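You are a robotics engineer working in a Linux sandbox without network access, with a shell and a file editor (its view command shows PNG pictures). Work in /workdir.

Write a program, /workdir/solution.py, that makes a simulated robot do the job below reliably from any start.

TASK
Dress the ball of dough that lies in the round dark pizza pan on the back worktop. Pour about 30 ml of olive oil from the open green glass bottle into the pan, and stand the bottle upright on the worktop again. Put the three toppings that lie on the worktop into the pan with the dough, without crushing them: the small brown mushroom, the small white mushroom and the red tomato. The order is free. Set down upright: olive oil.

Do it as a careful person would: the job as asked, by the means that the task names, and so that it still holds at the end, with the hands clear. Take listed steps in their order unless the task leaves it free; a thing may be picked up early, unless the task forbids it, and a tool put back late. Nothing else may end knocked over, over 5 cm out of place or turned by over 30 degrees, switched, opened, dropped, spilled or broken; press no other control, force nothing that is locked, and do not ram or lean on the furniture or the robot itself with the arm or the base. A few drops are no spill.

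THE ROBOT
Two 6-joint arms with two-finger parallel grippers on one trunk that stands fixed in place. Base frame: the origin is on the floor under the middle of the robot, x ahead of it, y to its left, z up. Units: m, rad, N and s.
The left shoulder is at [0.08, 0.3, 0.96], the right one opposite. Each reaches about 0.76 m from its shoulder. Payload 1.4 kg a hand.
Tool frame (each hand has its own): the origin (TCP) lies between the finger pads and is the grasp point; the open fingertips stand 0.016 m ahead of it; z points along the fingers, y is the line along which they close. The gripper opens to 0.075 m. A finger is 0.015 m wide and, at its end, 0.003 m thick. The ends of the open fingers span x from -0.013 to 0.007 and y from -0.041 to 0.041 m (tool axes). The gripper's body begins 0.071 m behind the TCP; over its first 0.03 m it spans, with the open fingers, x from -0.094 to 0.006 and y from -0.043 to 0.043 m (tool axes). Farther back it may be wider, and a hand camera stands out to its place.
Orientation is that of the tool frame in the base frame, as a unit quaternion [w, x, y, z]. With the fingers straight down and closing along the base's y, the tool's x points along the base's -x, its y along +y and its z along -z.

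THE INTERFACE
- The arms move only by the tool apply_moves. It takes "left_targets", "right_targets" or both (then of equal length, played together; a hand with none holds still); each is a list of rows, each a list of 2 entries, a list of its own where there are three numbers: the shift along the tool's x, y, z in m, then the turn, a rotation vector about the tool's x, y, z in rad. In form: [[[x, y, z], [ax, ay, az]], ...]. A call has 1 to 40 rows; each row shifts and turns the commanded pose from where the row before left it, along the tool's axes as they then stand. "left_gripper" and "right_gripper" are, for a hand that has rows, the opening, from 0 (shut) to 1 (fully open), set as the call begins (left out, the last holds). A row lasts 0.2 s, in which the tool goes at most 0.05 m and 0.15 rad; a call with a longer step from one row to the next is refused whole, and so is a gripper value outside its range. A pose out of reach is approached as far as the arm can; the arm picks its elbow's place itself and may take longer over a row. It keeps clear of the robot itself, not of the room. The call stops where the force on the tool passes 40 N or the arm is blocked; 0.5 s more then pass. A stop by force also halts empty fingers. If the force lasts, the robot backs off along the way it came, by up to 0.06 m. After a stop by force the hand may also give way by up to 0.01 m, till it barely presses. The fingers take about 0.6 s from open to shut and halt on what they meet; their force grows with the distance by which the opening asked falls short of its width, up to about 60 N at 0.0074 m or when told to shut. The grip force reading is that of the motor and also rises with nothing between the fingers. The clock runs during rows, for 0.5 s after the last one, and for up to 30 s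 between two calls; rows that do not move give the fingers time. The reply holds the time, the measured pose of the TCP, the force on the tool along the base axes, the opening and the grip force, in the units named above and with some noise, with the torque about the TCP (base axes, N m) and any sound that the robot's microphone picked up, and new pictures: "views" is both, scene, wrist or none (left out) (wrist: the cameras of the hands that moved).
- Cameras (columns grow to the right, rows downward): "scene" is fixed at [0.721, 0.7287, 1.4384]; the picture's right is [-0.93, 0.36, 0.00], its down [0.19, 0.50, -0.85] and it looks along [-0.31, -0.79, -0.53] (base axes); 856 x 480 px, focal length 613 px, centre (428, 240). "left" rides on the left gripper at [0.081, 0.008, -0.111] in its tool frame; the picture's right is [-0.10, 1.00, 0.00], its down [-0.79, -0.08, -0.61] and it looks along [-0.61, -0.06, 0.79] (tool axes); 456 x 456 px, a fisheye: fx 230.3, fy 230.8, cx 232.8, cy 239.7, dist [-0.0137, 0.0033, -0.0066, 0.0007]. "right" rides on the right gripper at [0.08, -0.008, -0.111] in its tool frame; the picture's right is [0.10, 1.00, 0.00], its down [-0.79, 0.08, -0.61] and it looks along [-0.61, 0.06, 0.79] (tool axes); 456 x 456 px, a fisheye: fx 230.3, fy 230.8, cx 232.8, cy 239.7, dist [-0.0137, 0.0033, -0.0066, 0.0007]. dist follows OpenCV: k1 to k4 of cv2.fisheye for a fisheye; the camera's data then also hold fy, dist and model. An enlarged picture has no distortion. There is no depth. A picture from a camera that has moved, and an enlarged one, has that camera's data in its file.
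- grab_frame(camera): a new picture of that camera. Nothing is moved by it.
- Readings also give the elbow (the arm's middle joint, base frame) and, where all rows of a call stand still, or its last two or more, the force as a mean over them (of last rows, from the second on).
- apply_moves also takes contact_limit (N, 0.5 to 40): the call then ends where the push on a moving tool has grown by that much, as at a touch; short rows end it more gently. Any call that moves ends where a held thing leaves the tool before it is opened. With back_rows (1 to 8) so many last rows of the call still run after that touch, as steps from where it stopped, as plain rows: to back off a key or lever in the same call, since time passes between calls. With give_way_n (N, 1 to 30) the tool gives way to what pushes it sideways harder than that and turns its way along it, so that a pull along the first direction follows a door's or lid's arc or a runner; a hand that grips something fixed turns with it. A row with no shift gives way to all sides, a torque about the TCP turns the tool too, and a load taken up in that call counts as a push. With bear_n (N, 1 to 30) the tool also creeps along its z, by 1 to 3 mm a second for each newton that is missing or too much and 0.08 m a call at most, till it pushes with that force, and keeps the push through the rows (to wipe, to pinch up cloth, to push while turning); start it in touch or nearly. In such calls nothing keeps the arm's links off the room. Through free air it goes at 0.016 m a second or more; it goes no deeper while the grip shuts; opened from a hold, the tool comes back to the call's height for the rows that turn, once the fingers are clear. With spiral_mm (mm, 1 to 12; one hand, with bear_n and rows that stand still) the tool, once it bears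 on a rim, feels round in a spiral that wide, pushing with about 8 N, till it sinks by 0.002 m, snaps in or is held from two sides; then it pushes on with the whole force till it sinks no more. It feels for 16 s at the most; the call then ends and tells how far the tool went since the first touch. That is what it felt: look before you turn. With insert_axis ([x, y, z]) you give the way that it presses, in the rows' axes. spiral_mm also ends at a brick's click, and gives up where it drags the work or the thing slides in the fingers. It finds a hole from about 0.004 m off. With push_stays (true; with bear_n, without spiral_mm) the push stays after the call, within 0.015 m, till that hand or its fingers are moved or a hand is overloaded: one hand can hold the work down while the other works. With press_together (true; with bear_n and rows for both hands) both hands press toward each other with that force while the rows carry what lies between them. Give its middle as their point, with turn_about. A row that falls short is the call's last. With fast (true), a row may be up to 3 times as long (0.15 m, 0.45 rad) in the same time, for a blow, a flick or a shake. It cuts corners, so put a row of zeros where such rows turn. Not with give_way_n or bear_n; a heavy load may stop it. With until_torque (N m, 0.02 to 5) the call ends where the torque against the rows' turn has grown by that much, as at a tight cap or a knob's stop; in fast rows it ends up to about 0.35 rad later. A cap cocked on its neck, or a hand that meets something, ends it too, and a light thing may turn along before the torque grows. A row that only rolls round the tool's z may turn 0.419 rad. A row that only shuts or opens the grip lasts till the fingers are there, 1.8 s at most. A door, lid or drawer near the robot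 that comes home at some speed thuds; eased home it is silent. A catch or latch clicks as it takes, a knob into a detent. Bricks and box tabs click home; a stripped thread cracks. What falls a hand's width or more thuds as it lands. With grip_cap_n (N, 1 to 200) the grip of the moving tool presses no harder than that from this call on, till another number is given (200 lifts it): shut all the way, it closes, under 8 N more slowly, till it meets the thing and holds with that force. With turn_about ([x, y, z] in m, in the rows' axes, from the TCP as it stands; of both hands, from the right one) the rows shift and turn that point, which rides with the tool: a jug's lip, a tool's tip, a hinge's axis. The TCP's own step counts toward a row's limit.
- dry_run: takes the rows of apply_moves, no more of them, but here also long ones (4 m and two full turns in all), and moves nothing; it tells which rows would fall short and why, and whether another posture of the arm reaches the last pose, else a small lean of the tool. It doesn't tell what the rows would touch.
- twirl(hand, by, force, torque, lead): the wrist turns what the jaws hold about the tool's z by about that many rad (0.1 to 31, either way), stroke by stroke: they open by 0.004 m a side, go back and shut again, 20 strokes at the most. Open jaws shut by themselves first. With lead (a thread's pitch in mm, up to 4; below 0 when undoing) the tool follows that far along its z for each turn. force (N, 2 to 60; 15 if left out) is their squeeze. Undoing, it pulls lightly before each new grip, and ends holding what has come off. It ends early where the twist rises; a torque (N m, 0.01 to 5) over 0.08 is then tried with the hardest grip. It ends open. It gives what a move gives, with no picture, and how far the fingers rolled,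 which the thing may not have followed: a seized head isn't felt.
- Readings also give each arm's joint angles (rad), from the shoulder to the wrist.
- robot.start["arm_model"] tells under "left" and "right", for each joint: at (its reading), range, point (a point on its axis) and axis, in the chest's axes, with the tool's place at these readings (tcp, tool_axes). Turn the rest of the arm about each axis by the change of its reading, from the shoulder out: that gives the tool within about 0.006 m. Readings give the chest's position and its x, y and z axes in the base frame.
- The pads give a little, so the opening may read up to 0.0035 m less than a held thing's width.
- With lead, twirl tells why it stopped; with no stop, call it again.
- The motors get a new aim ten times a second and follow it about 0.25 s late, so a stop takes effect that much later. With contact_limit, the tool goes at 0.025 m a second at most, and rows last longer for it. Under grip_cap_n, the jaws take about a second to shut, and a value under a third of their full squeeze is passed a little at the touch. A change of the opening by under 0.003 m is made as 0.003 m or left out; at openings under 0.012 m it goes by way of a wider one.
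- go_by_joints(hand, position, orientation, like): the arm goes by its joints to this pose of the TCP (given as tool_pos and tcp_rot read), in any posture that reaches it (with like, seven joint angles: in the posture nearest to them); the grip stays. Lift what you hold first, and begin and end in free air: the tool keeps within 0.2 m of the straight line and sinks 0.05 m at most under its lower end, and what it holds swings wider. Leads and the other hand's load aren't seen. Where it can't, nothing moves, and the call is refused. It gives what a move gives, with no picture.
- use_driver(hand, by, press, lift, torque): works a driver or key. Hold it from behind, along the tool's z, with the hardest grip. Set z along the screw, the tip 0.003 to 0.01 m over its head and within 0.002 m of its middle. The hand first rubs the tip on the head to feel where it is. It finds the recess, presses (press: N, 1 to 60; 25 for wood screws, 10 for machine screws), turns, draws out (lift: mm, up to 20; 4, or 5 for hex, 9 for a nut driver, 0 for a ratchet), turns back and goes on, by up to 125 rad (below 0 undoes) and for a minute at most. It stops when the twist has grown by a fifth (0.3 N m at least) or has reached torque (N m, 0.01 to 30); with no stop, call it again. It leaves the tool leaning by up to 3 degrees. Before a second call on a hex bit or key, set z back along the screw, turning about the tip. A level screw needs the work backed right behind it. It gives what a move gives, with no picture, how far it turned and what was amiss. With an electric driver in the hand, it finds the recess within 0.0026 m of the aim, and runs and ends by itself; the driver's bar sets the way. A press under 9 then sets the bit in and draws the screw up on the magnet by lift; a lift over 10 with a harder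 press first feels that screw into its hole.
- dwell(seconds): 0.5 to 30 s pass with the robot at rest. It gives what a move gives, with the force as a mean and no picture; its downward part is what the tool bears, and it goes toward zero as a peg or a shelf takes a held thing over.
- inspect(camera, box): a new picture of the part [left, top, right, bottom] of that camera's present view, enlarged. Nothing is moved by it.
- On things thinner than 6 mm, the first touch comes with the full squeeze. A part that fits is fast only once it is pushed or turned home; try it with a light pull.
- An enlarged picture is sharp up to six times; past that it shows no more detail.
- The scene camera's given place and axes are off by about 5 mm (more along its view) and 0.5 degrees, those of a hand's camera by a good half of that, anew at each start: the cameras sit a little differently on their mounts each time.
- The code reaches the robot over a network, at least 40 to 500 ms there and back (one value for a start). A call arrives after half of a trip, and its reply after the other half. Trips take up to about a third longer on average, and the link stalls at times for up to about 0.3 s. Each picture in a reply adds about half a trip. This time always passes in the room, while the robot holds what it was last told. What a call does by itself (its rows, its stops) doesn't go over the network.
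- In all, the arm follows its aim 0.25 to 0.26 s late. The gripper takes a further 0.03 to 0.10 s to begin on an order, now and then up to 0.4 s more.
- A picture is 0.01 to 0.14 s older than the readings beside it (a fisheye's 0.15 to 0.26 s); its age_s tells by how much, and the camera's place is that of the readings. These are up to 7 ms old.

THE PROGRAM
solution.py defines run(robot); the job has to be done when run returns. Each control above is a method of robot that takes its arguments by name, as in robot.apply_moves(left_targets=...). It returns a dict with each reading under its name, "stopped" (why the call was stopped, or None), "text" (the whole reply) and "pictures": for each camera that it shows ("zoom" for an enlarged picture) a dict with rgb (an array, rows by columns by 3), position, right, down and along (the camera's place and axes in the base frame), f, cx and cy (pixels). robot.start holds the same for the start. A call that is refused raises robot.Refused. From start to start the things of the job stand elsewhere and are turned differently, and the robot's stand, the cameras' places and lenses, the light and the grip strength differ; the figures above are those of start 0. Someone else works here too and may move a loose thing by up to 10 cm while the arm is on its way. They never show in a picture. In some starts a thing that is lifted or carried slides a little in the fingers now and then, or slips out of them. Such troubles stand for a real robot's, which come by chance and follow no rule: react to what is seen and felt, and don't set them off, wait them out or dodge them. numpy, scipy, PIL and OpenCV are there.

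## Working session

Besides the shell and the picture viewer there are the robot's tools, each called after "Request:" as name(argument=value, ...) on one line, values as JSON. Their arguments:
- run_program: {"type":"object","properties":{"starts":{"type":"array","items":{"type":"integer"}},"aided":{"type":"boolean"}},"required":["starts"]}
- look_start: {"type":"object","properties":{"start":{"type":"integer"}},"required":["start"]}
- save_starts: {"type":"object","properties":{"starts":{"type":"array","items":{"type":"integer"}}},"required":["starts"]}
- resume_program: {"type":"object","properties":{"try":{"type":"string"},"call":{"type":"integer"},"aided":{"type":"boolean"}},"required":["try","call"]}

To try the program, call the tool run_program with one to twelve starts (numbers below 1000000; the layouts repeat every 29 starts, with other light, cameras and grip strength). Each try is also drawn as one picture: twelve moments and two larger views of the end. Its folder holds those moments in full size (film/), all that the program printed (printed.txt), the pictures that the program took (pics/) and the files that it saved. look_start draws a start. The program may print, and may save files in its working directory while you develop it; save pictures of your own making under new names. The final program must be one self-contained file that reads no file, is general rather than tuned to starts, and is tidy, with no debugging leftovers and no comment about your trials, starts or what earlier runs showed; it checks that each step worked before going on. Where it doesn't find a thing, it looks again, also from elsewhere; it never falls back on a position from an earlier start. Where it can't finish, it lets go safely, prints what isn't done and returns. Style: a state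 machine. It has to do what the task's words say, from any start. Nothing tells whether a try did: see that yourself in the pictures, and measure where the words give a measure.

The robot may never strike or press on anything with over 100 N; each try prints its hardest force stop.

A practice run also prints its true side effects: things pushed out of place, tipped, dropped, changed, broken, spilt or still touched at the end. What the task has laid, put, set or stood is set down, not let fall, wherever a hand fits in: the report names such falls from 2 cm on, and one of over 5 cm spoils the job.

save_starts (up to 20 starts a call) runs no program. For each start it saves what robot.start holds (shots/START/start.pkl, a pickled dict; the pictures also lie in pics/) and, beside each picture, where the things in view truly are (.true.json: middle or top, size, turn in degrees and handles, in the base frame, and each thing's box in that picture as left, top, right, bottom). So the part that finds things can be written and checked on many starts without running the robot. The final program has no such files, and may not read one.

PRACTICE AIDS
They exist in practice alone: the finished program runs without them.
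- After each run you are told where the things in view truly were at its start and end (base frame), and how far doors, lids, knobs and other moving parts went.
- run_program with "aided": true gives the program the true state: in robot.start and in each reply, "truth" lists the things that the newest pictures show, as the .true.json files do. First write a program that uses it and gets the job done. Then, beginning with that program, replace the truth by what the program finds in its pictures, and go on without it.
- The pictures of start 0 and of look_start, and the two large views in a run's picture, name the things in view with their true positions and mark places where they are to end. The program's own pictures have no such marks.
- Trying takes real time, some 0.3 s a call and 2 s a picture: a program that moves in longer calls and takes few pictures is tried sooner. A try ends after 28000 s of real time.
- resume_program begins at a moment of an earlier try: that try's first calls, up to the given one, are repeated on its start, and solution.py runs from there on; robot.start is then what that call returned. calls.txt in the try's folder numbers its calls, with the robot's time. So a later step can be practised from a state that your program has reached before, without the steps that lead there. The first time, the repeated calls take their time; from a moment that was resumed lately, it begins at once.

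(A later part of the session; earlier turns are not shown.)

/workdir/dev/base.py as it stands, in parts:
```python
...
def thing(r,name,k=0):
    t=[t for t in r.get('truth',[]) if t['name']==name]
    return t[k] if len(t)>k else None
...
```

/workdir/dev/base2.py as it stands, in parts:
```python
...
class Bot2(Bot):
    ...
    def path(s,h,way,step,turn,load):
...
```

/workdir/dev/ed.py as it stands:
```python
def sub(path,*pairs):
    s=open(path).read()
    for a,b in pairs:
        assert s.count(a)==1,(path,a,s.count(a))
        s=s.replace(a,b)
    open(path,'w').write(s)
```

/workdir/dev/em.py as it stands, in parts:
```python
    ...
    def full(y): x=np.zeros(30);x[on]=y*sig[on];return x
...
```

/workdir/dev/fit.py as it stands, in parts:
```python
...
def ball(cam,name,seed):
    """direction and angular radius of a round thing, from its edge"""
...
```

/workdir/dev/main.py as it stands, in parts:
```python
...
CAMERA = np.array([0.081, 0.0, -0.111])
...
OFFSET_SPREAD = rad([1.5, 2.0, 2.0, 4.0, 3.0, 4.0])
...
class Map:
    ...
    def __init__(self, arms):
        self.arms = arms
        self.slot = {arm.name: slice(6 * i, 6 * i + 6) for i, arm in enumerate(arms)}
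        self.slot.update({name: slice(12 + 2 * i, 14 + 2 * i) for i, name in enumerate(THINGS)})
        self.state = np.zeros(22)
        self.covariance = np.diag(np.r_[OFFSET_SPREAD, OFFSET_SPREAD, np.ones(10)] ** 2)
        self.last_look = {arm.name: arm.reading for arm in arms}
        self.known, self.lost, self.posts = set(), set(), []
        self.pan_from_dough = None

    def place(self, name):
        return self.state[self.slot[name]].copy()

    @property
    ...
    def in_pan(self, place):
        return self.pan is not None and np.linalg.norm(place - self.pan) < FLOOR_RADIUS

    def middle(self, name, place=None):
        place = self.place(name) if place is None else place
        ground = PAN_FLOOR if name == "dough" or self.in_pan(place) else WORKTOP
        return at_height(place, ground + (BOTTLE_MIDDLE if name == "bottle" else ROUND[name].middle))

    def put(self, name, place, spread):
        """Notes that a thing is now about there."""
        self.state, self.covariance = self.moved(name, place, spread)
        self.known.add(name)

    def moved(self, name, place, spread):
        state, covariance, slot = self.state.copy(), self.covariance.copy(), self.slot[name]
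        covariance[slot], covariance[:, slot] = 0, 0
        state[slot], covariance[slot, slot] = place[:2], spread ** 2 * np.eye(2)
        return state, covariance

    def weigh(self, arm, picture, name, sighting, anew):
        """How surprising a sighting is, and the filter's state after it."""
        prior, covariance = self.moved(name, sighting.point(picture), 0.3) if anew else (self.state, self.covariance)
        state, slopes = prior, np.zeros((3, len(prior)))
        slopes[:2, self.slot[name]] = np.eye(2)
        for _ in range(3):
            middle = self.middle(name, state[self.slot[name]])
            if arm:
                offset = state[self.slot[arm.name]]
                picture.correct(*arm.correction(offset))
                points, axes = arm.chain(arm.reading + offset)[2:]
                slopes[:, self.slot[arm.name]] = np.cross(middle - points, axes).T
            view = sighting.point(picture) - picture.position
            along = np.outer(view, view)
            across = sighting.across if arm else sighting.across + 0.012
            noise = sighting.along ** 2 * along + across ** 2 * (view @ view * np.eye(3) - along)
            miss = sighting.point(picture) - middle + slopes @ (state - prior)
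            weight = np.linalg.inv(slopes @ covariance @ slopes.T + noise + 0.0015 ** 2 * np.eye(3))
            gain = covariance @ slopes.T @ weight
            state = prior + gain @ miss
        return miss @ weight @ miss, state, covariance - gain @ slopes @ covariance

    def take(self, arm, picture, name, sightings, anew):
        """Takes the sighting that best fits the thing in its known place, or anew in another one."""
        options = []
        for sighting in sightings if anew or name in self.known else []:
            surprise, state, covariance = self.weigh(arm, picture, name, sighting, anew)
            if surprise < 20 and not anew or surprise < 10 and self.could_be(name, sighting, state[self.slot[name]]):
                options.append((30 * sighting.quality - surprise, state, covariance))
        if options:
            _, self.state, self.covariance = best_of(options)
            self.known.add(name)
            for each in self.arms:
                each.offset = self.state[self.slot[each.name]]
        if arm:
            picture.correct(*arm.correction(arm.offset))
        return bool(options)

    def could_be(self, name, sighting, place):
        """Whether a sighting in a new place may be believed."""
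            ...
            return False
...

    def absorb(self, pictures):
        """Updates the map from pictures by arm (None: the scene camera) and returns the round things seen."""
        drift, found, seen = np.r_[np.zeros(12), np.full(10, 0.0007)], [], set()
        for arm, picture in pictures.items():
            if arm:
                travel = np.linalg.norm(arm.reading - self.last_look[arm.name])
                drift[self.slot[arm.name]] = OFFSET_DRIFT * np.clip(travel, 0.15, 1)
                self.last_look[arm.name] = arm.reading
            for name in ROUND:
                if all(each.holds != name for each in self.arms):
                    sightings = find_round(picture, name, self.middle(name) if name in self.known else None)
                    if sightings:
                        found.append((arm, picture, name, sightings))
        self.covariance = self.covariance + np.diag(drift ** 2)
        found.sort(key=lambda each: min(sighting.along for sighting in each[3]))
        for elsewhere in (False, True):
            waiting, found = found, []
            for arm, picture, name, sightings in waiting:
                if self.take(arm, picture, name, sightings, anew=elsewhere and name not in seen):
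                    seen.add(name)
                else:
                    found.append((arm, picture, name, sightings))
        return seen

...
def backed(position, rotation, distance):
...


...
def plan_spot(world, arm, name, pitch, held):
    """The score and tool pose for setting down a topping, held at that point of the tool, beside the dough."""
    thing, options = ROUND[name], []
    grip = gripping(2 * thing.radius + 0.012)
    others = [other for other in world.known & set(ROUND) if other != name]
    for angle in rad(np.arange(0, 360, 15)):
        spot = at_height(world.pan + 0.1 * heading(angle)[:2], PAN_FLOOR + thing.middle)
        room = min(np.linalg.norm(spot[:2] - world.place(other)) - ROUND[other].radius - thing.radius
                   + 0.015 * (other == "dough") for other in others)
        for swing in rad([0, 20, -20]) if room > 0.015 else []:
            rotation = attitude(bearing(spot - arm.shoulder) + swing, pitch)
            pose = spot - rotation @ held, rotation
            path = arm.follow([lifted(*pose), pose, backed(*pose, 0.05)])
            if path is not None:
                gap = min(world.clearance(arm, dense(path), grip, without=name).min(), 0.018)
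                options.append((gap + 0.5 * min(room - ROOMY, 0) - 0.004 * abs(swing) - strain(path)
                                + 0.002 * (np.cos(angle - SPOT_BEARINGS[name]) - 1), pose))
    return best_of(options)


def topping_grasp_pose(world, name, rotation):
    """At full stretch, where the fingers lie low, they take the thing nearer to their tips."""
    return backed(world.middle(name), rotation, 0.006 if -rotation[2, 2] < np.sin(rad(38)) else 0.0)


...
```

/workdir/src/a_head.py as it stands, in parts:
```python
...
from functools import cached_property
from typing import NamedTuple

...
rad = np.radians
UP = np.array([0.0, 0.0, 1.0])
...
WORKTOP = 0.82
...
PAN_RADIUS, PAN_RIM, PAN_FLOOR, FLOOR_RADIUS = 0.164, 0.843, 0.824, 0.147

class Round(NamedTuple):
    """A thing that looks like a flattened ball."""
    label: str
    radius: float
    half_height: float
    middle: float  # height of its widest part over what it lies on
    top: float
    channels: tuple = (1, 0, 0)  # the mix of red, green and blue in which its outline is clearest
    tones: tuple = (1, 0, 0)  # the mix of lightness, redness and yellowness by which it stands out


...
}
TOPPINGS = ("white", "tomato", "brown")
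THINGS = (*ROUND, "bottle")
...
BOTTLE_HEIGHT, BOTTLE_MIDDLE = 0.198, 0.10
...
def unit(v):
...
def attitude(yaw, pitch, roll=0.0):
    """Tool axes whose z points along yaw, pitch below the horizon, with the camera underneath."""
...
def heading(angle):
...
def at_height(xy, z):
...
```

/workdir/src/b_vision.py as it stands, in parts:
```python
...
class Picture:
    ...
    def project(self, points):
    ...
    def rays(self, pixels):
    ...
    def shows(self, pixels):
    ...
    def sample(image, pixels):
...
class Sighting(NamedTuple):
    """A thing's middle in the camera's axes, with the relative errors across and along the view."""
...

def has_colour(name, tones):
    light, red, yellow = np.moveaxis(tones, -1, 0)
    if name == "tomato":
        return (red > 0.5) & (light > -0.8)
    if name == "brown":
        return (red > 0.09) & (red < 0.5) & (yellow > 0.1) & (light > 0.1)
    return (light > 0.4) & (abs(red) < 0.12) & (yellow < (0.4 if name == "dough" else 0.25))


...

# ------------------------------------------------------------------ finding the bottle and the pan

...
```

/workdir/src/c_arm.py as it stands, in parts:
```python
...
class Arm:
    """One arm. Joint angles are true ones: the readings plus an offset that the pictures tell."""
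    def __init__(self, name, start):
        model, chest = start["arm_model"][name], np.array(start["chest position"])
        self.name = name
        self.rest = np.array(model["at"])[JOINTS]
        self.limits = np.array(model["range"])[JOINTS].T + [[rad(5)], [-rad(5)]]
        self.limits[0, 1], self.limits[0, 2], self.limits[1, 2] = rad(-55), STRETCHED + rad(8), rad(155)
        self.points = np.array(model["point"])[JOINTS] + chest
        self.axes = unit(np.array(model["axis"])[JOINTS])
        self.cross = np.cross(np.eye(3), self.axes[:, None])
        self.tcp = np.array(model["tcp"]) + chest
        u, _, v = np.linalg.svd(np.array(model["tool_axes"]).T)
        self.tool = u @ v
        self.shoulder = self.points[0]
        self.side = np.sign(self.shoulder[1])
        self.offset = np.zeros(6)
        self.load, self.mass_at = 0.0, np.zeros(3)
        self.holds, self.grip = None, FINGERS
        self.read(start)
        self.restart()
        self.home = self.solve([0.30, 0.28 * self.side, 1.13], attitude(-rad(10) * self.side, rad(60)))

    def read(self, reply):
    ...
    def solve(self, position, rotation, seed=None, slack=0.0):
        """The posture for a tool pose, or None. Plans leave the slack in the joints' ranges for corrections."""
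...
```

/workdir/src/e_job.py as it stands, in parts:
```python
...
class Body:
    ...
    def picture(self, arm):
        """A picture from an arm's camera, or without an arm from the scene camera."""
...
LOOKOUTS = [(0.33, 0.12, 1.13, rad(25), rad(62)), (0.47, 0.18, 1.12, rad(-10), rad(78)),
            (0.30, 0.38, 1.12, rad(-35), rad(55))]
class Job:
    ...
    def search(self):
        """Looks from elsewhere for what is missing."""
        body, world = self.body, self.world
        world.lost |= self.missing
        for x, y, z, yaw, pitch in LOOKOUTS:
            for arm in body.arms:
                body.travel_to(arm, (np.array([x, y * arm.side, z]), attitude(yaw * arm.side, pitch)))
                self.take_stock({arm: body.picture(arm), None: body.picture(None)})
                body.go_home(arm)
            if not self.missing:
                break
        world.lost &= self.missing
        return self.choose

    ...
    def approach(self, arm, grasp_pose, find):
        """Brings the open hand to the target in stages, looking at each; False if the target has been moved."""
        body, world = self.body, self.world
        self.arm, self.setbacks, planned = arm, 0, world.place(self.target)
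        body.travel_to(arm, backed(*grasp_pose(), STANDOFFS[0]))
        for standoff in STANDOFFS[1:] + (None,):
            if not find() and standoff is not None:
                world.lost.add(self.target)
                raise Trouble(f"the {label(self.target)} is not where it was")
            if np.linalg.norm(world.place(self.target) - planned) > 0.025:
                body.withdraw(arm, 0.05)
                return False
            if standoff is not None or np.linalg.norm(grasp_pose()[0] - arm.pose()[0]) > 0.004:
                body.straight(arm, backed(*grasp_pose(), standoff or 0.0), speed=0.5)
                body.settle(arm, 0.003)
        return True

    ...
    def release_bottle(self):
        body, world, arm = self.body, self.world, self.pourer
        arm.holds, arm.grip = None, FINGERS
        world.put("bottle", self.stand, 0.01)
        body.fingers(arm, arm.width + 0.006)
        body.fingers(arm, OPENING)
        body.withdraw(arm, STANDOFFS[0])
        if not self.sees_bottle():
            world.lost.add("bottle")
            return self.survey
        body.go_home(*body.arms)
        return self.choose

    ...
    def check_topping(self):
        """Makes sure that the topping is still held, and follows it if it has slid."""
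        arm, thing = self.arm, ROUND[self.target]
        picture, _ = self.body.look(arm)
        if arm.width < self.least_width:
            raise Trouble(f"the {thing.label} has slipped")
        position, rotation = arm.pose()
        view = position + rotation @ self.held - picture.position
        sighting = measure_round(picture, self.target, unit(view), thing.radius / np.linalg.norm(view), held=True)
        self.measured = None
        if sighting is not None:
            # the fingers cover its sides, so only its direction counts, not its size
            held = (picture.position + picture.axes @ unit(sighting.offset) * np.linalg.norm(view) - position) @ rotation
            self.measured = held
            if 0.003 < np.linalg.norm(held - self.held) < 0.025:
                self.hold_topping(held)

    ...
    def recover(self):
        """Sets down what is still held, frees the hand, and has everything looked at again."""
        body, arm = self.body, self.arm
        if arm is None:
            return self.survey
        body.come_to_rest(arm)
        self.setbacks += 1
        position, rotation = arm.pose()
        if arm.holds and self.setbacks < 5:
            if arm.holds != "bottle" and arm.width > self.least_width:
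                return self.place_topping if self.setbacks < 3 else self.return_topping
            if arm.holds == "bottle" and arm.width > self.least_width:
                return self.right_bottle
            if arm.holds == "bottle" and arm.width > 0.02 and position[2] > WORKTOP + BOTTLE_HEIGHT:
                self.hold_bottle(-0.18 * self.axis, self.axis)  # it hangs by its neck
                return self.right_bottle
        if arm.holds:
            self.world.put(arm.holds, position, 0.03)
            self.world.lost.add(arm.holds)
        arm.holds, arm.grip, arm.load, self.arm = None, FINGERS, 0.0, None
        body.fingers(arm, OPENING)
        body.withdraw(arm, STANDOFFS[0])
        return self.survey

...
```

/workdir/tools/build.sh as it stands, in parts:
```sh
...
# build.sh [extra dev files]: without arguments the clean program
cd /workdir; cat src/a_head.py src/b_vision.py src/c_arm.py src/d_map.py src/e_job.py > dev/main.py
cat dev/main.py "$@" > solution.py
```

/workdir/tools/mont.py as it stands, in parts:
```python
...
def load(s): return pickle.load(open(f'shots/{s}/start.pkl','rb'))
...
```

Request:
run_program(starts=[3,13], aided=true)

```text
start 3: the program ran to its end; ended at 207 s after 161 calls; force stops 0; side effects: none; picture: runs/016_start3/film.png
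truly, at the start (base frame, m): olive oil bottle middle [0.568, 0.371, 0.919], turned 144.0 degrees; pizza pan middle [0.62, 0.0, 0.831], turned -90.0 degrees; back counter worktop top [0.698, -0.305, 0.82], turned -90.0 degrees; mushroom middle [0.492, 0.262, 0.842], turned 75.0 degrees; mushroom middle [0.486, -0.262, 0.842], turned -57.0 degrees; tomato middle [0.614, -0.272, 0.846], turned 91.0 degrees; mixer bowl middle [0.63, 0.617, 0.936], turned -90.0 degrees; stand mixer beater middle [0.63, 0.635, 0.951], turned to 0.0 degrees (shut 0.0, open 180.0); lid middle [0.65, 0.4, 0.828], turned -90.0 degrees; top left back counter drawer middle [0.638, 0.484, 0.709], slid to 0.0 (shut 0.0, open 0.455); dough ball middle [0.62, 0.0, 0.844]; middle back counter cupboard door middle [0.447, -0.403, 0.47], turned to 0.0 degrees (shut 0.0, open 94.0); stand mixer middle [0.7, 0.635, 0.932], turned -90.0 degrees; second left back counter drawer middle [0.638, 0.484, 0.581], slid to 0.0 (shut 0.0, open 0.455)
truly, at the end (base frame, m): olive oil bottle middle [0.568, 0.371, 0.919], turned 144.0 degrees; pizza pan middle [0.62, 0.0, 0.831], turned -90.0 degrees; back counter worktop top [0.698, -0.305, 0.82], turned -90.0 degrees; mushroom middle [0.574, 0.088, 0.846], turned 56.0 degrees; mushroom middle [0.571, -0.084, 0.846], turned -39.0 degrees; tomato middle [0.521, 0.003, 0.85], turned 121.0 degrees
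truly, parts that move: stand mixer beater turns from 0 (shut) to 180 (open) degrees: 0 at the start, 0 to 0 on the way, 0 at the end; top left back counter drawer slides from 0 (shut) to 455 (open) mm: 0 at the start, 0 to 0 on the way, 0 at the end; middle back counter cupboard door turns from 0 (shut) to 94 (open) degrees: 0 at the start, 0 to 0 on the way, 0 at the end; second left back counter drawer slides from 0 (shut) to 455 (open) mm: 0 at the start, 0 to 0 on the way, 0 at the end; pepper mill head turns from 0 (shut) to 360 (open) degrees: 0 at the start, 0 to 0 on the way, 0 at the end; left back counter cupboard door turns from 0 (shut) to 94 (open) degrees: 0 at the start, 0 to 0 on the way, 0 at the end
0.34 0.95 [  8. -45. 162.  -3.  97.   3.] every row is in reach
0.34 0.92 no ik
0.32 0.95 [  9. -53. 164.   3.  98.   4.] every row is in reach
0.32 0.92 no ik
0.3 0.95 [ 11. -61. 165.  11. 100.   4.] every row is in reach
0.3 0.92 no ik
0.28 0.95 no ik
0.28 0.92 no ik
0.26 0.95 no ik
0.26 0.92 no ik
0.24 0.95 no ik
0.24 0.92 no ik
place_topping: test drop
Done, with about 0 ml of oil.

start 13: the program ran to its end; ended at 369 s after 305 calls; force stops 0; side effects: mushroom was dropped, not set down; mushroom was let fall 6 cm into its place; picture: runs/016_start13/film.png
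truly, at the start (base frame, m): olive oil bottle middle [0.598, 0.311, 0.919], turned 152.0 degrees; pizza pan middle [0.62, 0.05, 0.831], turned -90.0 degrees; back counter worktop top [0.698, -0.255, 0.82], turned -90.0 degrees; mushroom middle [0.444, 0.354, 0.842], turned 137.0 degrees; mushroom middle [0.551, -0.231, 0.842], turned 172.0 degrees; tomato middle [0.667, -0.294, 0.846], turned 135.0 degrees; lid middle [0.65, 0.45, 0.828], turned -90.0 degrees; pepper mill middle [0.723, 0.291, 0.871], turned -90.0 degrees; pepper mill head middle [0.723, 0.291, 0.943], turned to 0.0 degrees (shut 0.0, open 360.0); dough ball middle [0.62, 0.05, 0.844]; top left back counter drawer middle [0.638, 0.534, 0.709], slid to 0.0 (shut 0.0, open 0.455); middle back counter cupboard door middle [0.447, -0.353, 0.47], turned to 0.0 degrees (shut 0.0, open 94.0); caper jar middle [0.807, 0.44, 0.886], turned -140.0 degrees; lid middle [0.807, 0.44, 0.949], turned -140.0 degrees
truly, at the end (base frame, m): olive oil bottle middle [0.598, 0.311, 0.919], turned 152.0 degrees; pizza pan middle [0.62, 0.05, 0.831], turned -90.0 degrees; back counter worktop top [0.698, -0.255, 0.82], turned -90.0 degrees; mushroom middle [0.479, 0.32, 0.839], turned 121.0 degrees; mushroom middle [0.541, 0.01, 0.845], turned 100.0 degrees; tomato middle [0.619, -0.051, 0.85], turned 178.0 degrees
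truly, parts that move: pepper mill head turns from 0 (shut) to 360 (open) degrees: 0 at the start, 0 to 0 on the way, 0 at the end; top left back counter drawer slides from 0 (shut) to 455 (open) mm: 0 at the start, 0 to 0 on the way, 0 at the end; middle back counter cupboard door turns from 0 (shut) to 94 (open) degrees: 0 at the start, 0 to 0 on the way, 0 at the end; left back counter cupboard door turns from 0 (shut) to 94 (open) degrees: 0 at the start, 0 to 0 on the way, 0 at the end; stand mixer beater turns from 0 (shut) to 180 (open) degrees: 0 at the start, 0 to 0 on the way, 0 at the end; second left back counter drawer slides from 0 (shut) to 455 (open) mm: 0 at the start, 0 to 0 on the way, 0 at the end
0.34 0.95 [  8. -45. 162.  -3.  97.   3.] every row is in reach
0.34 0.92 no ik
0.32 0.95 [  9. -53. 164.   3.  98.   4.] every row is in reach
0.32 0.92 no ik
0.3 0.95 [ 11. -61. 165.  11. 100.   4.] every row is in reach
0.3 0.92 no ik
0.28 0.95 [ 13. -70. 165.  20. 102.   5.] left hand would fall short: row 1 (row 1: the arm would meet the robot's body; short by 0.058 m and 0.157 rad;
0.28 0.92 no ik
0.26 0.95 no ik
0.26 0.92 no ik
0.24 0.95 no ik
0.24 0.92 no ik
place_topping: test drop
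place_topping: test drop
place_topping: test drop
take_topping: the brown mushroom is not where it was
take_topping: the brown mushroom is not where it was
search: the left hand cannot get there
search: the left hand cannot get there
search: the left hand cannot get there
search: the left hand cannot get there
search: the left hand cannot get there
search: the left hand cannot get there
search: the left hand cannot get there
search: the left hand cannot get there
search: the left hand cannot get there
search: the left hand cannot get there
search: the left hand cannot get there
search: the left hand cannot get there
search: the left hand cannot get there
search: the left hand cannot get there
search: the left hand cannot get there
search: the left hand cannot get there
search: the left hand cannot get there
search: the left hand cannot get there
search: the left hand cannot get there
search: the left hand cannot get there
Not done: the brown mushroom is not in the pan
```

```bash
cd /workdir; python - <<'E'
import pickle,numpy as np
L=pickle.load(open('runs/016_start13/log.pkl','rb'))
for i,(n,kw,r,note) in enumerate(L[1:200],1):
    if n=='grab_frame':
        print(i,note['state'],note['target'],kw['camera'],[(np.array(t['centre']).round(3).tolist(),t.get('tilt'),t.get('foot_top_z')) for t in r['truth'] if t['name'] in('mushroom',)])
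E
```

```text
4 survey None left [([0.444, 0.354, 0.842], 0, [0.82, 0.864]), ([0.551, -0.231, 0.842], 0, [0.82, 0.864])]
6 survey None right [([0.444, 0.354, 0.842], 0, [0.82, 0.864]), ([0.551, -0.231, 0.842], 0, [0.82, 0.864])]
7 survey None scene [([0.444, 0.354, 0.842], 0, [0.82, 0.864]), ([0.551, -0.231, 0.842], 0, [0.82, 0.864])]
10 take_topping white right [([0.444, 0.354, 0.842], 0, [0.82, 0.864]), ([0.551, -0.231, 0.842], 0, [0.82, 0.864])]
14 take_topping white right [([0.444, 0.354, 0.842], 0, [0.82, 0.864]), ([0.551, -0.231, 0.842], 0, [0.82, 0.864])]
20 take_topping white right [([0.444, 0.354, 0.842], 0, [0.82, 0.864]), ([0.551, -0.231, 0.842], 0, [0.82, 0.864])]
25 take_topping white right [([0.444, 0.354, 0.842], 0, [0.82, 0.864]), ([0.541, -0.231, 0.888], 1, [0.865, 0.91])]
34 survey white left [([0.444, 0.354, 0.842], 0, [0.82, 0.864]), ([0.42, -0.277, 0.841], 168, [0.813, 0.869])]
36 survey white right [([0.444, 0.354, 0.842], 0, [0.82, 0.864]), ([0.42, -0.277, 0.841], 168, [0.813, 0.869])]
37 survey white scene [([0.444, 0.354, 0.842], 0, [0.82, 0.864]), ([0.42, -0.277, 0.841], 168, [0.813, 0.869])]
40 take_topping white right [([0.444, 0.354, 0.842], 0, [0.82, 0.864]), ([0.42, -0.277, 0.841], 168, [0.813, 0.869])]
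46 take_topping white right [([0.444, 0.354, 0.842], 0, [0.82, 0.864]), ([0.42, -0.277, 0.841], 168, [0.813, 0.869])]
52 take_topping white right [([0.444, 0.354, 0.842], 0, [0.82, 0.864]), ([0.42, -0.277, 0.841], 168, [0.813, 0.869])]
57 take_topping white right [([0.444, 0.354, 0.842], 0, [0.82, 0.864]), ([0.411, -0.278, 0.894], 167, [0.865, 0.922])]
60 place_topping white right [([0.444, 0.354, 0.842], 0, [0.82, 0.864]), ([0.532, 0.001, 0.911], 167, [0.883, 0.939])]
68 place_topping white right [([0.444, 0.354, 0.842], 0, [0.82, 0.864]), ([0.542, 0.009, 0.87], 165, [0.841, 0.9])]
75 place_topping white right [([0.444, 0.354, 0.842], 0, [0.82, 0.864]), ([0.541, 0.01, 0.845], 168, [0.817, 0.873])]
78 take_topping tomato right [([0.444, 0.354, 0.842], 0, [0.82, 0.864]), ([0.541, 0.01, 0.845], 168, [0.817, 0.873])]
84 take_topping tomato right [([0.444, 0.354, 0.842], 0, [0.82, 0.864]), ([0.541, 0.01, 0.845], 168, [0.817, 0.873])]
90 take_topping tomato right [([0.444, 0.354, 0.842], 0, [0.82, 0.864]), ([0.541, 0.01, 0.845], 168, [0.817, 0.873])]
97 take_topping tomato right [([0.444, 0.354, 0.842], 0, [0.82, 0.864]), ([0.541, 0.01, 0.845], 168, [0.817, 0.873])]
106 survey tomato left [([0.444, 0.354, 0.842], 0, [0.82, 0.864]), ([0.541, 0.01, 0.845], 168, [0.817, 0.873])]
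108 survey tomato right [([0.444, 0.354, 0.842], 0, [0.82, 0.864]), ([0.541, 0.01, 0.845], 168, [0.817, 0.873])]
109 survey tomato scene [([0.444, 0.354, 0.842], 0, [0.82, 0.864]), ([0.541, 0.01, 0.845], 168, [0.817, 0.873])]
112 take_topping tomato right [([0.444, 0.354, 0.842], 0, [0.82, 0.864]), ([0.541, 0.01, 0.845], 168, [0.817, 0.873])]
121 take_topping tomato right [([0.444, 0.354, 0.842], 0, [0.82, 0.864]), ([0.541, 0.01, 0.845], 168, [0.817, 0.873])]
125 take_topping tomato right [([0.444, 0.354, 0.842], 0, [0.82, 0.864]), ([0.541, 0.01, 0.845], 168, [0.817, 0.873])]
132 take_topping tomato right [([0.444, 0.354, 0.842], 0, [0.82, 0.864]), ([0.541, 0.01, 0.845], 168, [0.817, 0.873])]
135 place_topping tomato right [([0.444, 0.354, 0.842], 0, [0.82, 0.864]), ([0.541, 0.01, 0.845], 168, [0.817, 0.873])]
143 place_topping tomato right [([0.444, 0.354, 0.842], 0, [0.82, 0.864]), ([0.541, 0.01, 0.845], 168, [0.817, 0.873])]
150 place_topping tomato right [([0.444, 0.354, 0.842], 0, [0.82, 0.864]), ([0.541, 0.01, 0.845], 168, [0.817, 0.873])]
154 take_topping brown left [([0.444, 0.354, 0.842], 0, [0.82, 0.864]), ([0.541, 0.01, 0.845], 168, [0.817, 0.873])]
160 take_topping brown left [([0.444, 0.354, 0.842], 0, [0.82, 0.864]), ([0.541, 0.01, 0.845], 168, [0.817, 0.873])]
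164 take_topping brown left [([0.444, 0.354, 0.842], 0, [0.82, 0.864]), ([0.541, 0.01, 0.845], 168, [0.817, 0.873])]
169 take_topping brown left [([0.433, 0.353, 0.886], 4, [0.862, 0.911]), ([0.541, 0.01, 0.845], 168, [0.817, 0.873])]
178 survey brown left [([0.479, 0.32, 0.839], 44, [0.799, 0.879]), ([0.541, 0.01, 0.845], 168, [0.817, 0.873])]
180 survey brown right [([0.479, 0.32, 0.839], 44, [0.799, 0.879]), ([0.541, 0.01, 0.845], 168, [0.817, 0.873])]
181 survey brown scene [([0.479, 0.32, 0.839], 44, [0.799, 0.879]), ([0.541, 0.01, 0.845], 168, [0.817, 0.873])]
184 take_topping brown left [([0.479, 0.32, 0.839], 44, [0.799, 0.879]), ([0.541, 0.01, 0.845], 168, [0.817, 0.873])]
191 survey brown left [([0.479, 0.32, 0.839], 44, [0.799, 0.879]), ([0.541, 0.01, 0.845], 168, [0.817, 0.873])]
193 survey brown right [([0.479, 0.32, 0.839], 44, [0.799, 0.879]), ([0.541, 0.01, 0.845], 168, [0.817, 0.873])]
194 survey brown scene [([0.479, 0.32, 0.839], 44, [0.799, 0.879]), ([0.541, 0.01, 0.845], 168, [0.817, 0.873])]
197 take_topping brown left [([0.479, 0.32, 0.839], 44, [0.799, 0.879]), ([0.541, 0.01, 0.845], 168, [0.817, 0.873])]
```

```bash
cd /workdir; python dev/show.py 016_start13 36 40 52 75 178 184 154 108
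```

```text
(no output)
```

View /workdir/view/a.png

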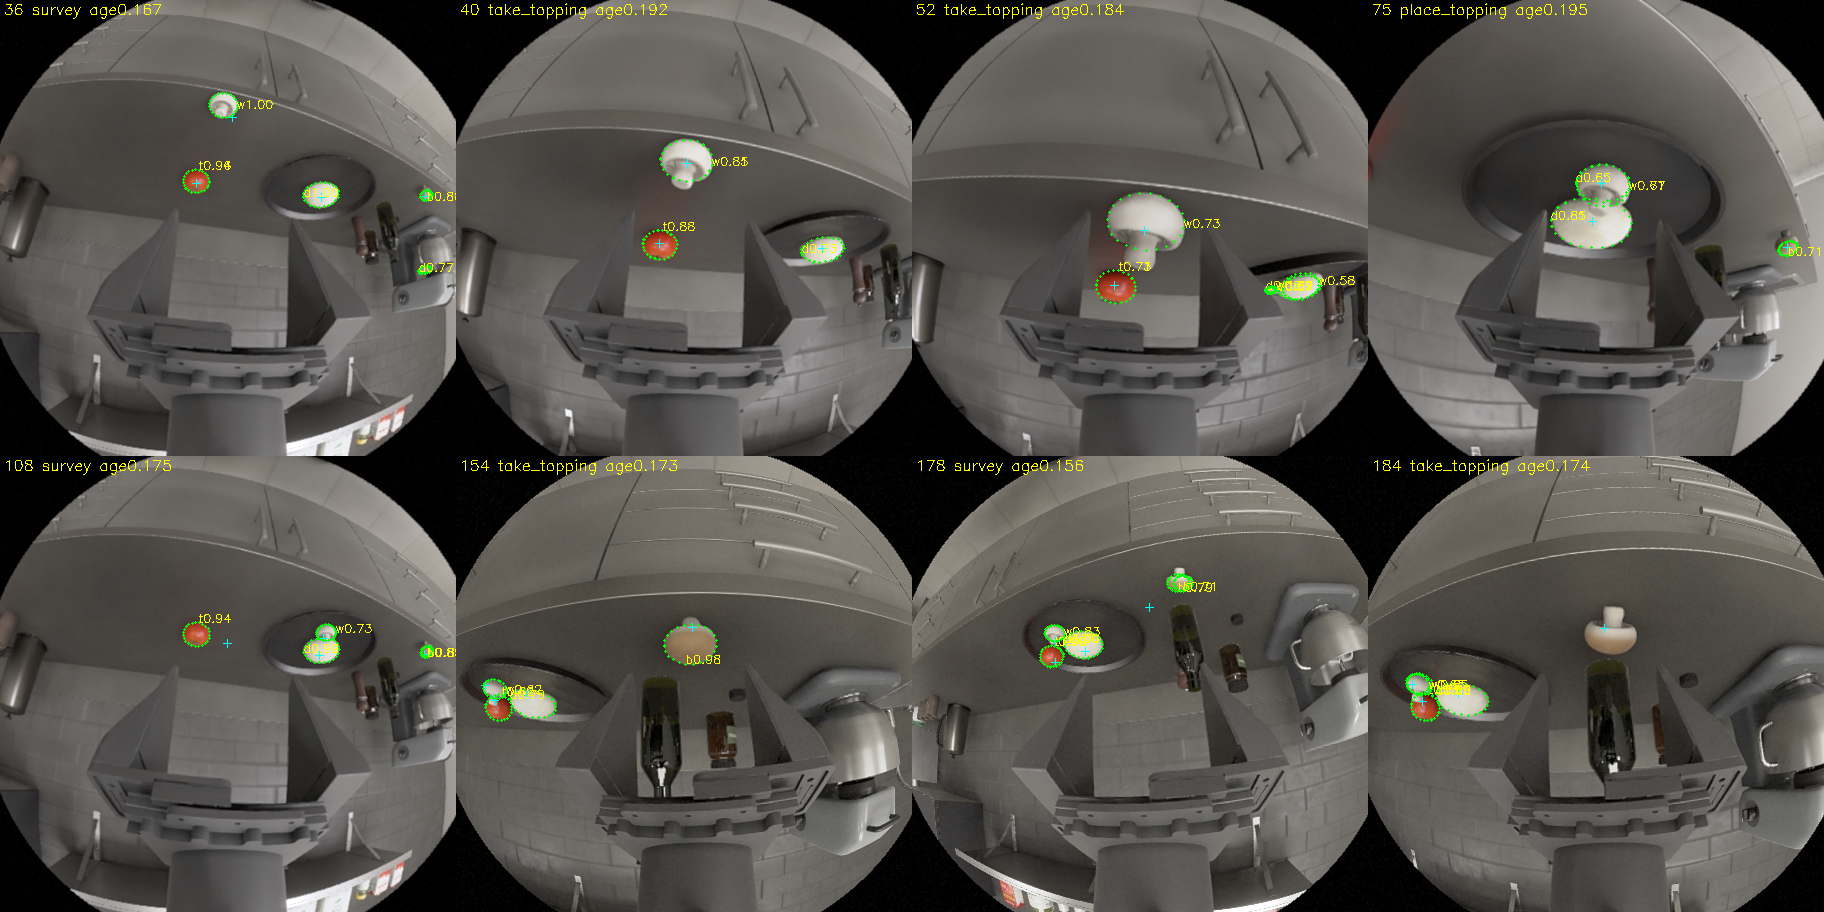

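```bash
cd /workdir; python - <<'E'
import sys;sys.path.insert(0,'dev')
from ed import sub
s=open('src/a_head.py').read()
i=s.index('class Round(NamedTuple)');j=s.index('TOPPINGS =')
s=s[:i]+'''# Colours are lightness, redness and yellowness relative to the worktop.
def is_red(light, red, yellow):
    return (red > 0.5) & (light > -0.8)


def is_brown(light, red, yellow):
    return (red > 0.09) & (red < 0.5) & (yellow > 0.1) & (light > 0.1)


def is_cream(light, red, yellow):
    return (light > 0.4) & (abs(red) < 0.12) & (yellow < 0.4)


def is_white(light, red, yellow):
    return is_cream(light, red, yellow) & (yellow < 0.25)


def is_mushroom(*colour):
    return is_brown(*colour) | is_cream(*colour)


class Round(NamedTuple):
    """A thing that looks like a flattened ball."""
    label: str
    radius: float
    half_height: float
    middle: float  # height of its widest part over what it lies on
    top: float
    colour: Callable
    channels: tuple = (1, 0, 0)  # the mix of red, green and blue in which its outline is clearest
    contrast: tuple = (1, 0, 0)  # the mix of lightness, redness and yellowness by which it stands out
    fallen: bool = False  # it may lie any way up


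ROUND = {
    "dough": Round("dough", 0.0508, 0.024, 0.017, 0.045, is_cream),
    "tomato": Round("tomato", 0.0338, 0.028, 0.026, 0.055, is_red, (1, -1, 0), (0, 1, 0)),
    "white": Round("white mushroom", 0.0260, 0.017, 0.029, 0.045, is_white),
    "brown": Round("brown mushroom", 0.0256, 0.016, 0.029, 0.045, is_brown, (2, 0, -1), (1, 1, 1)),
}
FALLEN = {
    "tomato": ROUND["tomato"]._replace(fallen=True),
    "white": ROUND["white"]._replace(fallen=True),
    "brown": ROUND["brown"]._replace(fallen=True, colour=is_mushroom),
}
'''+s[j:]
s=s.replace('from typing import NamedTuple','from typing import Callable, NamedTuple')
open('src/a_head.py','w').write(s)

s=open('src/b_vision.py').read()
i=s.index('def has_colour');j=s.index('# ------------------------------------------------------------------ finding the bottle')
s=s[:i]+'''def has_colour(thing, tones):
    return thing.colour(*np.moveaxis(tones, -1, 0))


def flatness(thing, way):
    return np.sqrt(way[2] ** 2 + (thing.half_height / thing.radius) ** 2 * (1 - way[2] ** 2))


def squash(level=0.0, slanting=0.0):
    return np.array([[1 + level, slanting], [slanting, 1 - level]])


def colour_seeds(picture, thing):
    """Directions and angular radii of the largest discs that fit into patches of a thing's colour."""
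    mask = has_colour(thing, picture.tones).astype(np.uint8)
    for outline in cv2.findContours(mask, cv2.RETR_LIST, cv2.CHAIN_APPROX_SIMPLE)[0]:
        if cv2.contourArea(outline) < 1500:
            cv2.drawContours(mask, [outline], 0, 1, cv2.FILLED)
    depth = cv2.distanceTransform(mask, cv2.DIST_L2, 5)
    rows, columns = np.nonzero((depth >= 3) & (depth == cv2.dilate(depth, np.ones((7, 7)))))
    taken = []
    for i in np.argsort(-depth[rows, columns])[:200]:
        pixel, radius = np.array([columns[i], rows[i]], float), depth[rows[i], columns[i]]
        if all(np.linalg.norm(pixel - other) > reach for other, reach in taken):
            taken.append((pixel, radius))
            way, *rim = picture.rays(pixel + radius * np.array([(0, 0), (1, 0), (0, 1), (-1, 0), (0, -1)]))
            yield way, np.linalg.norm(rim - way, axis=1).mean() / flatness(thing, way)


def measure_round(picture, thing, way, angle, held=False):
    """Fits an ellipse to a round thing's outline near a guess; None where there is none of that colour."""
    signal = cv2.GaussianBlur(picture.rgb @ np.float32(thing.channels), (0, 0), 0.7)
    spokes = heading(np.linspace(0, 2 * np.pi, 48, endpoint=False))[:, :2]
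    each, near, pixel = np.arange(len(spokes)), np.arange(-2, 3), 1 / picture.focal[0]
    shape = np.diag([1.0, flatness(thing, way)])
    for least, most in ((0.6, 1.55), (0.8, 1.2)):
        level = unit(np.cross(way, UP + 1e-6))
        plane = shape @ [level, np.cross(way, level)]
        radii = np.arange(least * angle - pixel, most * angle + 2 * pixel, pixel / 2)
        pixels = picture.project(picture.position + way + radii[:, None] * (spokes @ plane)[:, None])
        profile = picture.sample(signal, pixels)
        fall = np.maximum(profile[:, :-2] - profile[:, 2:], 1e-3)
        edge = np.clip(fall.argmax(1), 2, fall.shape[1] - 3)
        weights = fall[each[:, None], edge[:, None] + near] ** 2
        reach = radii[edge + 1] + pixel / 2 * (weights @ near) / weights.sum(1)
        seen = picture.shows(pixels[each, np.minimum(edge + 5, len(radii) - 1)])
        if seen.mean() < 0.55:
            return None
        points, tolerance = (reach[:, None] * spokes)[seen] / angle, 0.03 + 0.25 * pixel / angle
        fit = least_squares(lambda x: (np.linalg.norm((points - x[:2]) @ squash(*x[3:]), axis=1) - x[2]) / tolerance,
                            [0, 0, np.median(reach[seen]) / angle] + [0, 0] * thing.fallen, loss="cauchy")
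        shape = np.linalg.pinv(squash(*fit.x[3:])) @ shape
        longest, shortest = np.linalg.svd(shape)[1]
        way, angle, shape = unit(way + angle * fit.x[:2] @ plane), angle * fit.x[2] * longest, shape / longest
        if not 3 * pixel < angle < 0.6 or thing.fallen and shortest < 0.52 * longest:
            return None
    ring = spokes @ shape @ [level, np.cross(way, level)]
    inner, outer = (picture.sample(picture.tones, picture.project(picture.position + way + radius * ring))
                    for radius in (0.7 * angle, 1.15 * angle + 2 * pixel))
    stands_out = (inner - outer) @ thing.contrast > 0.25
    fitting = ((abs(fit.fun) < 2) & stands_out[seen]).sum() / len(spokes)
    if fitting < 0.45 or not held and (fitting < 0.55 or has_colour(thing, inner).mean() < 0.45):
        return None
    doubt = 1 + 8 * (1 - fitting) + thing.fallen
    return Sighting(way @ picture.axes * thing.radius / np.sin(np.arctan(angle)),
                    doubt * (0.3 * pixel + 0.015 * angle), doubt * (0.02 + 0.4 * pixel / angle), fitting)


def find_round(picture, thing, expected=None):
    """All sightings of a round thing that could lie on the worktop."""
    seeds = []
    for way, angle in colour_seeds(picture, thing):
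        distance = thing.radius / np.sin(angle)
        height = picture.position[2] + way[2] * distance - WORKTOP - thing.middle
        if abs(height) < 0.02 + 0.4 * distance and distance < 1.6:
            seeds.append((abs(height) / distance, way, angle))
    seeds = [seed[1:] for seed in sorted(seeds, key=lambda seed: seed[0])[:5]]
    if expected is not None and picture.shows(picture.project(expected)):
        offset = expected - picture.position
        seeds.append((unit(offset), thing.radius / np.linalg.norm(offset)))
    return [s for s in (measure_round(picture, thing, *seed) for seed in seeds) if s is not None]


'''+s[j:]
open('src/b_vision.py','w').write(s)

sub('src/c_arm.py',('STRETCHED + rad(8), rad(155)','STRETCHED + rad(8), rad(158)'))
sub('src/d_map.py',
('''slice(12 + 2 * i, 14 + 2 * i) for''','''slice(12 + 3 * i, 15 + 3 * i) for'''),
('''        self.state = np.zeros(22)
        self.covariance = np.diag(np.r_[OFFSET_SPREAD, OFFSET_SPREAD, np.ones(10)] ** 2)
''','''        self.state = np.zeros(12 + 3 * len(THINGS))  # for each thing x, y and how much higher than usual it lies
        self.covariance = np.diag(np.r_[OFFSET_SPREAD, OFFSET_SPREAD, [1, 1, 0] * len(THINGS)] ** 2)
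'''),
('''        self.known, self.lost, self.posts = set(), set(), []
''','''        self.known, self.lost, self.fallen, self.posts = set(), set(), set(), []
'''),
('''        return self.state[self.slot[name]].copy()
''','''        return self.state[self.slot[name]][:2].copy()

    def looks(self, name):
        return FALLEN[name] if name in self.fallen else ROUND[name]

    def lose(self, *names):
        """Notes that things may now lie anywhere and any way up."""
        self.lost.update(names)
        self.fallen.update(FALLEN.keys() & names)
'''),
('''    def middle(self, name, place=None):
        place = self.place(name) if place is None else place
        ground = PAN_FLOOR if name == "dough" or self.in_pan(place) else WORKTOP
        return at_height(place, ground + (BOTTLE_MIDDLE if name == "bottle" else ROUND[name].middle))
''','''    def middle(self, name, state=None):
        point = (self.state if state is None else state)[self.slot[name]]
        ground = PAN_FLOOR if name == "dough" or self.in_pan(point[:2]) else WORKTOP
        return point + (ground + (BOTTLE_MIDDLE if name == "bottle" else ROUND[name].middle)) * UP
'''),
('''        state[slot], covariance[slot, slot] = place[:2], spread ** 2 * np.eye(2)
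''','''        state[slot] = at_height(place, 0.0)
        covariance[slot, slot] = np.diag([spread, spread, 0.007 * (name in self.fallen)]) ** 2
'''),
('slopes[:2, self.slot[name]] = np.eye(2)','slopes[:, self.slot[name]] = np.eye(3)'),
('self.middle(name, state[self.slot[name]])','self.middle(name, state)'),
('''            if surprise < 20 and not anew or surprise < 10 and self.could_be(name, sighting, state[self.slot[name]]):
''','''            if surprise < 20 and not anew or surprise < 10 and self.could_be(name, sighting, self.middle(name, state)[:2]):
'''),
('np.r_[np.zeros(12), np.full(10, 0.0007)]','np.r_[np.zeros(12), [0.0007, 0.0007, 0] * len(THINGS)]'),
('find_round(picture, name, self','find_round(picture, self.looks(name), self'),
('''        spot = at_height(world.pan + 0.1 * heading(angle)[:2], PAN_FLOOR + thing.middle)
''','''        spot = at_height(world.pan + 0.1 * heading(angle)[:2], PAN_FLOOR + max(world.middle(name)[2] - WORKTOP, 0.02))
'''),
('''    return backed(world.middle(name), rotation, 0.006 if -rotation[2, 2] < np.sin(rad(38)) else 0.0)
''','''    middle = world.middle(name)
    return backed(at_height(middle, max(middle[2], WORKTOP + 0.024)), rotation, 0.006 * (-rotation[2, 2] < np.sin(rad(38))))
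'''))
sub('src/e_job.py',
('world.lost |= self.missing','world.lose(*self.missing)'),
('world.lost.add(self.target)','world.lose(self.target)'),
('world.lost.add("bottle")','world.lose("bottle")'),
('''            self.world.put(arm.holds, position, 0.03)
            self.world.lost.add(arm.holds)
''','''            self.world.lose(arm.holds)
            self.world.put(arm.holds, position, 0.03)
'''),
('arm, thing = self.arm, ROUND[self.target]','arm, thing = self.arm, self.world.looks(self.target)'),
('measure_round(picture, self.target, unit','measure_round(picture, thing, unit'))
E
tools/build.sh dev/hook.py dev/x3.py; python dev/p1.py | grep -c FAIL
python - <<'E'
import sys;sys.path.insert(0,'/workdir/dev')
from main import *
import pickle
st=pickle.load(open('/workdir/shots/0/start.pkl','rb'))
np.set_printoptions(precision=0,suppress=True)
for a in (Arm('left',st),Arm('right',st)):
  for x,y,z,yaw,pitch in LOOKOUTS+[(0.45,.18,1.10,rad(-10),rad(68)),(0.45,.18,1.11,rad(-10),rad(65)),(.5,.3,1.12,rad(-20),rad(55))]:
    q=a.solve(np.array([x,y*a.side,z]),attitude(yaw*a.side,pitch));print(a.name,x,y,z,None if q is None else np.degrees(q))
E
```

```text
0
left 0.33 0.12 1.13 None
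left 0.47 0.18 1.12 None
left 0.3 0.38 1.12 None
left 0.45 0.18 1.1 None
left 0.45 0.18 1.11 None
left 0.5 0.3 1.12 [ -3.  27.  40.  80.  77. -19.]
right 0.33 0.12 1.13 None
right 0.47 0.18 1.12 None
right 0.3 0.38 1.12 None
right 0.45 0.18 1.1 None
right 0.45 0.18 1.11 None
right 0.5 0.3 1.12 [ -3.  27.  40.  80.  77. -19.]
```

```bash
cd /workdir; python - <<'E'
import sys;sys.path.insert(0,'/workdir/dev')
from main import *
import pickle
st=pickle.load(open('/workdir/shots/0/start.pkl','rb'))
np.set_printoptions(precision=0,suppress=True)
a=Arm('left',st)
for x,y,z,yaw,pitch in [(.30,.28,1.13,-10,60),(.36,.12,1.11,-10,55),(.36,.10,1.11,0,52),(.38,.14,1.11,10,50),(.40,.16,1.10,15,48),(.48,.20,1.10,-15,55),(.52,.18,1.10,-25,52),(.50,.30,1.10,-10,55),(.36,.42,1.11,-15,52),(.38,.40,1.11,-20,50),(.45,.38,1.11,-25,48),(.24,.28,1.11,-5,68),(.25,.22,1.11,-15,66)]:
    rot=attitude(rad(yaw),rad(pitch));q=a.solve(np.array([x,y,z]),rot)
    print(x,y,z,yaw,pitch,None if q is None else (np.degrees(q),np.degrees(np.minimum(q-a.limits[0],a.limits[1]-q).min()).round(),((np.array([x,y,z])+rot@CAMERA)*1e3)))
E
```

```text
0.3 0.28 1.13 -10 60 (array([  4., -15.,  83.,  81.,  87.,  -6.]), np.float64(2.0), array([ 176.,  302., 1186.]))
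0.36 0.12 1.11 -10 55 (array([ 35.,   2.,  76.,  70., 104.,  21.]), np.float64(13.0), array([ 232.,  143., 1154.]))
0.36 0.1 1.11 0 52 (array([ 41.,   5.,  74.,  71., 114.,  34.]), np.float64(12.0), array([ 228.,  100., 1148.]))
0.38 0.14 1.11 10 50 (array([ 35.,   3.,  76.,  70., 117.,  37.]), np.float64(13.0), array([ 249.,  117., 1143.]))
0.4 0.16 1.1 15 48 (array([ 31.,   3.,  79.,  66., 119.,  38.]), np.float64(17.0), array([ 270.,  125., 1128.]))
0.48 0.2 1.1 -15 55 (array([13., 18., 59., 68., 89., -2.]), np.float64(15.0), array([ 354.,  234., 1144.]))
0.52 0.18 1.1 -25 52 (array([ 13.,  28.,  46.,  68.,  83., -10.]), np.float64(15.0), array([ 400.,  236., 1138.]))
0.5 0.3 1.1 -10 55 (array([ -2.,  21.,  55.,  69.,  83., -10.]), np.float64(14.0), array([ 372.,  323., 1144.]))
0.36 0.42 1.11 -15 52 (array([-30.,  -2.,  80.,  73.,  64., -39.]), np.float64(10.0), array([ 232.,  454., 1148.]))
0.38 0.4 1.11 -20 50 (array([-26.,  -1.,  80.,  71.,  62., -39.]), np.float64(12.0), array([ 255.,  446., 1143.]))
0.45 0.38 1.11 -25 48 (array([-20.,  11.,  68.,  68.,  62., -36.]), np.float64(15.0), array([ 328.,  437., 1138.]))
0.24 0.28 1.11 -5 68 None
0.25 0.22 1.11 -15 66 None
```

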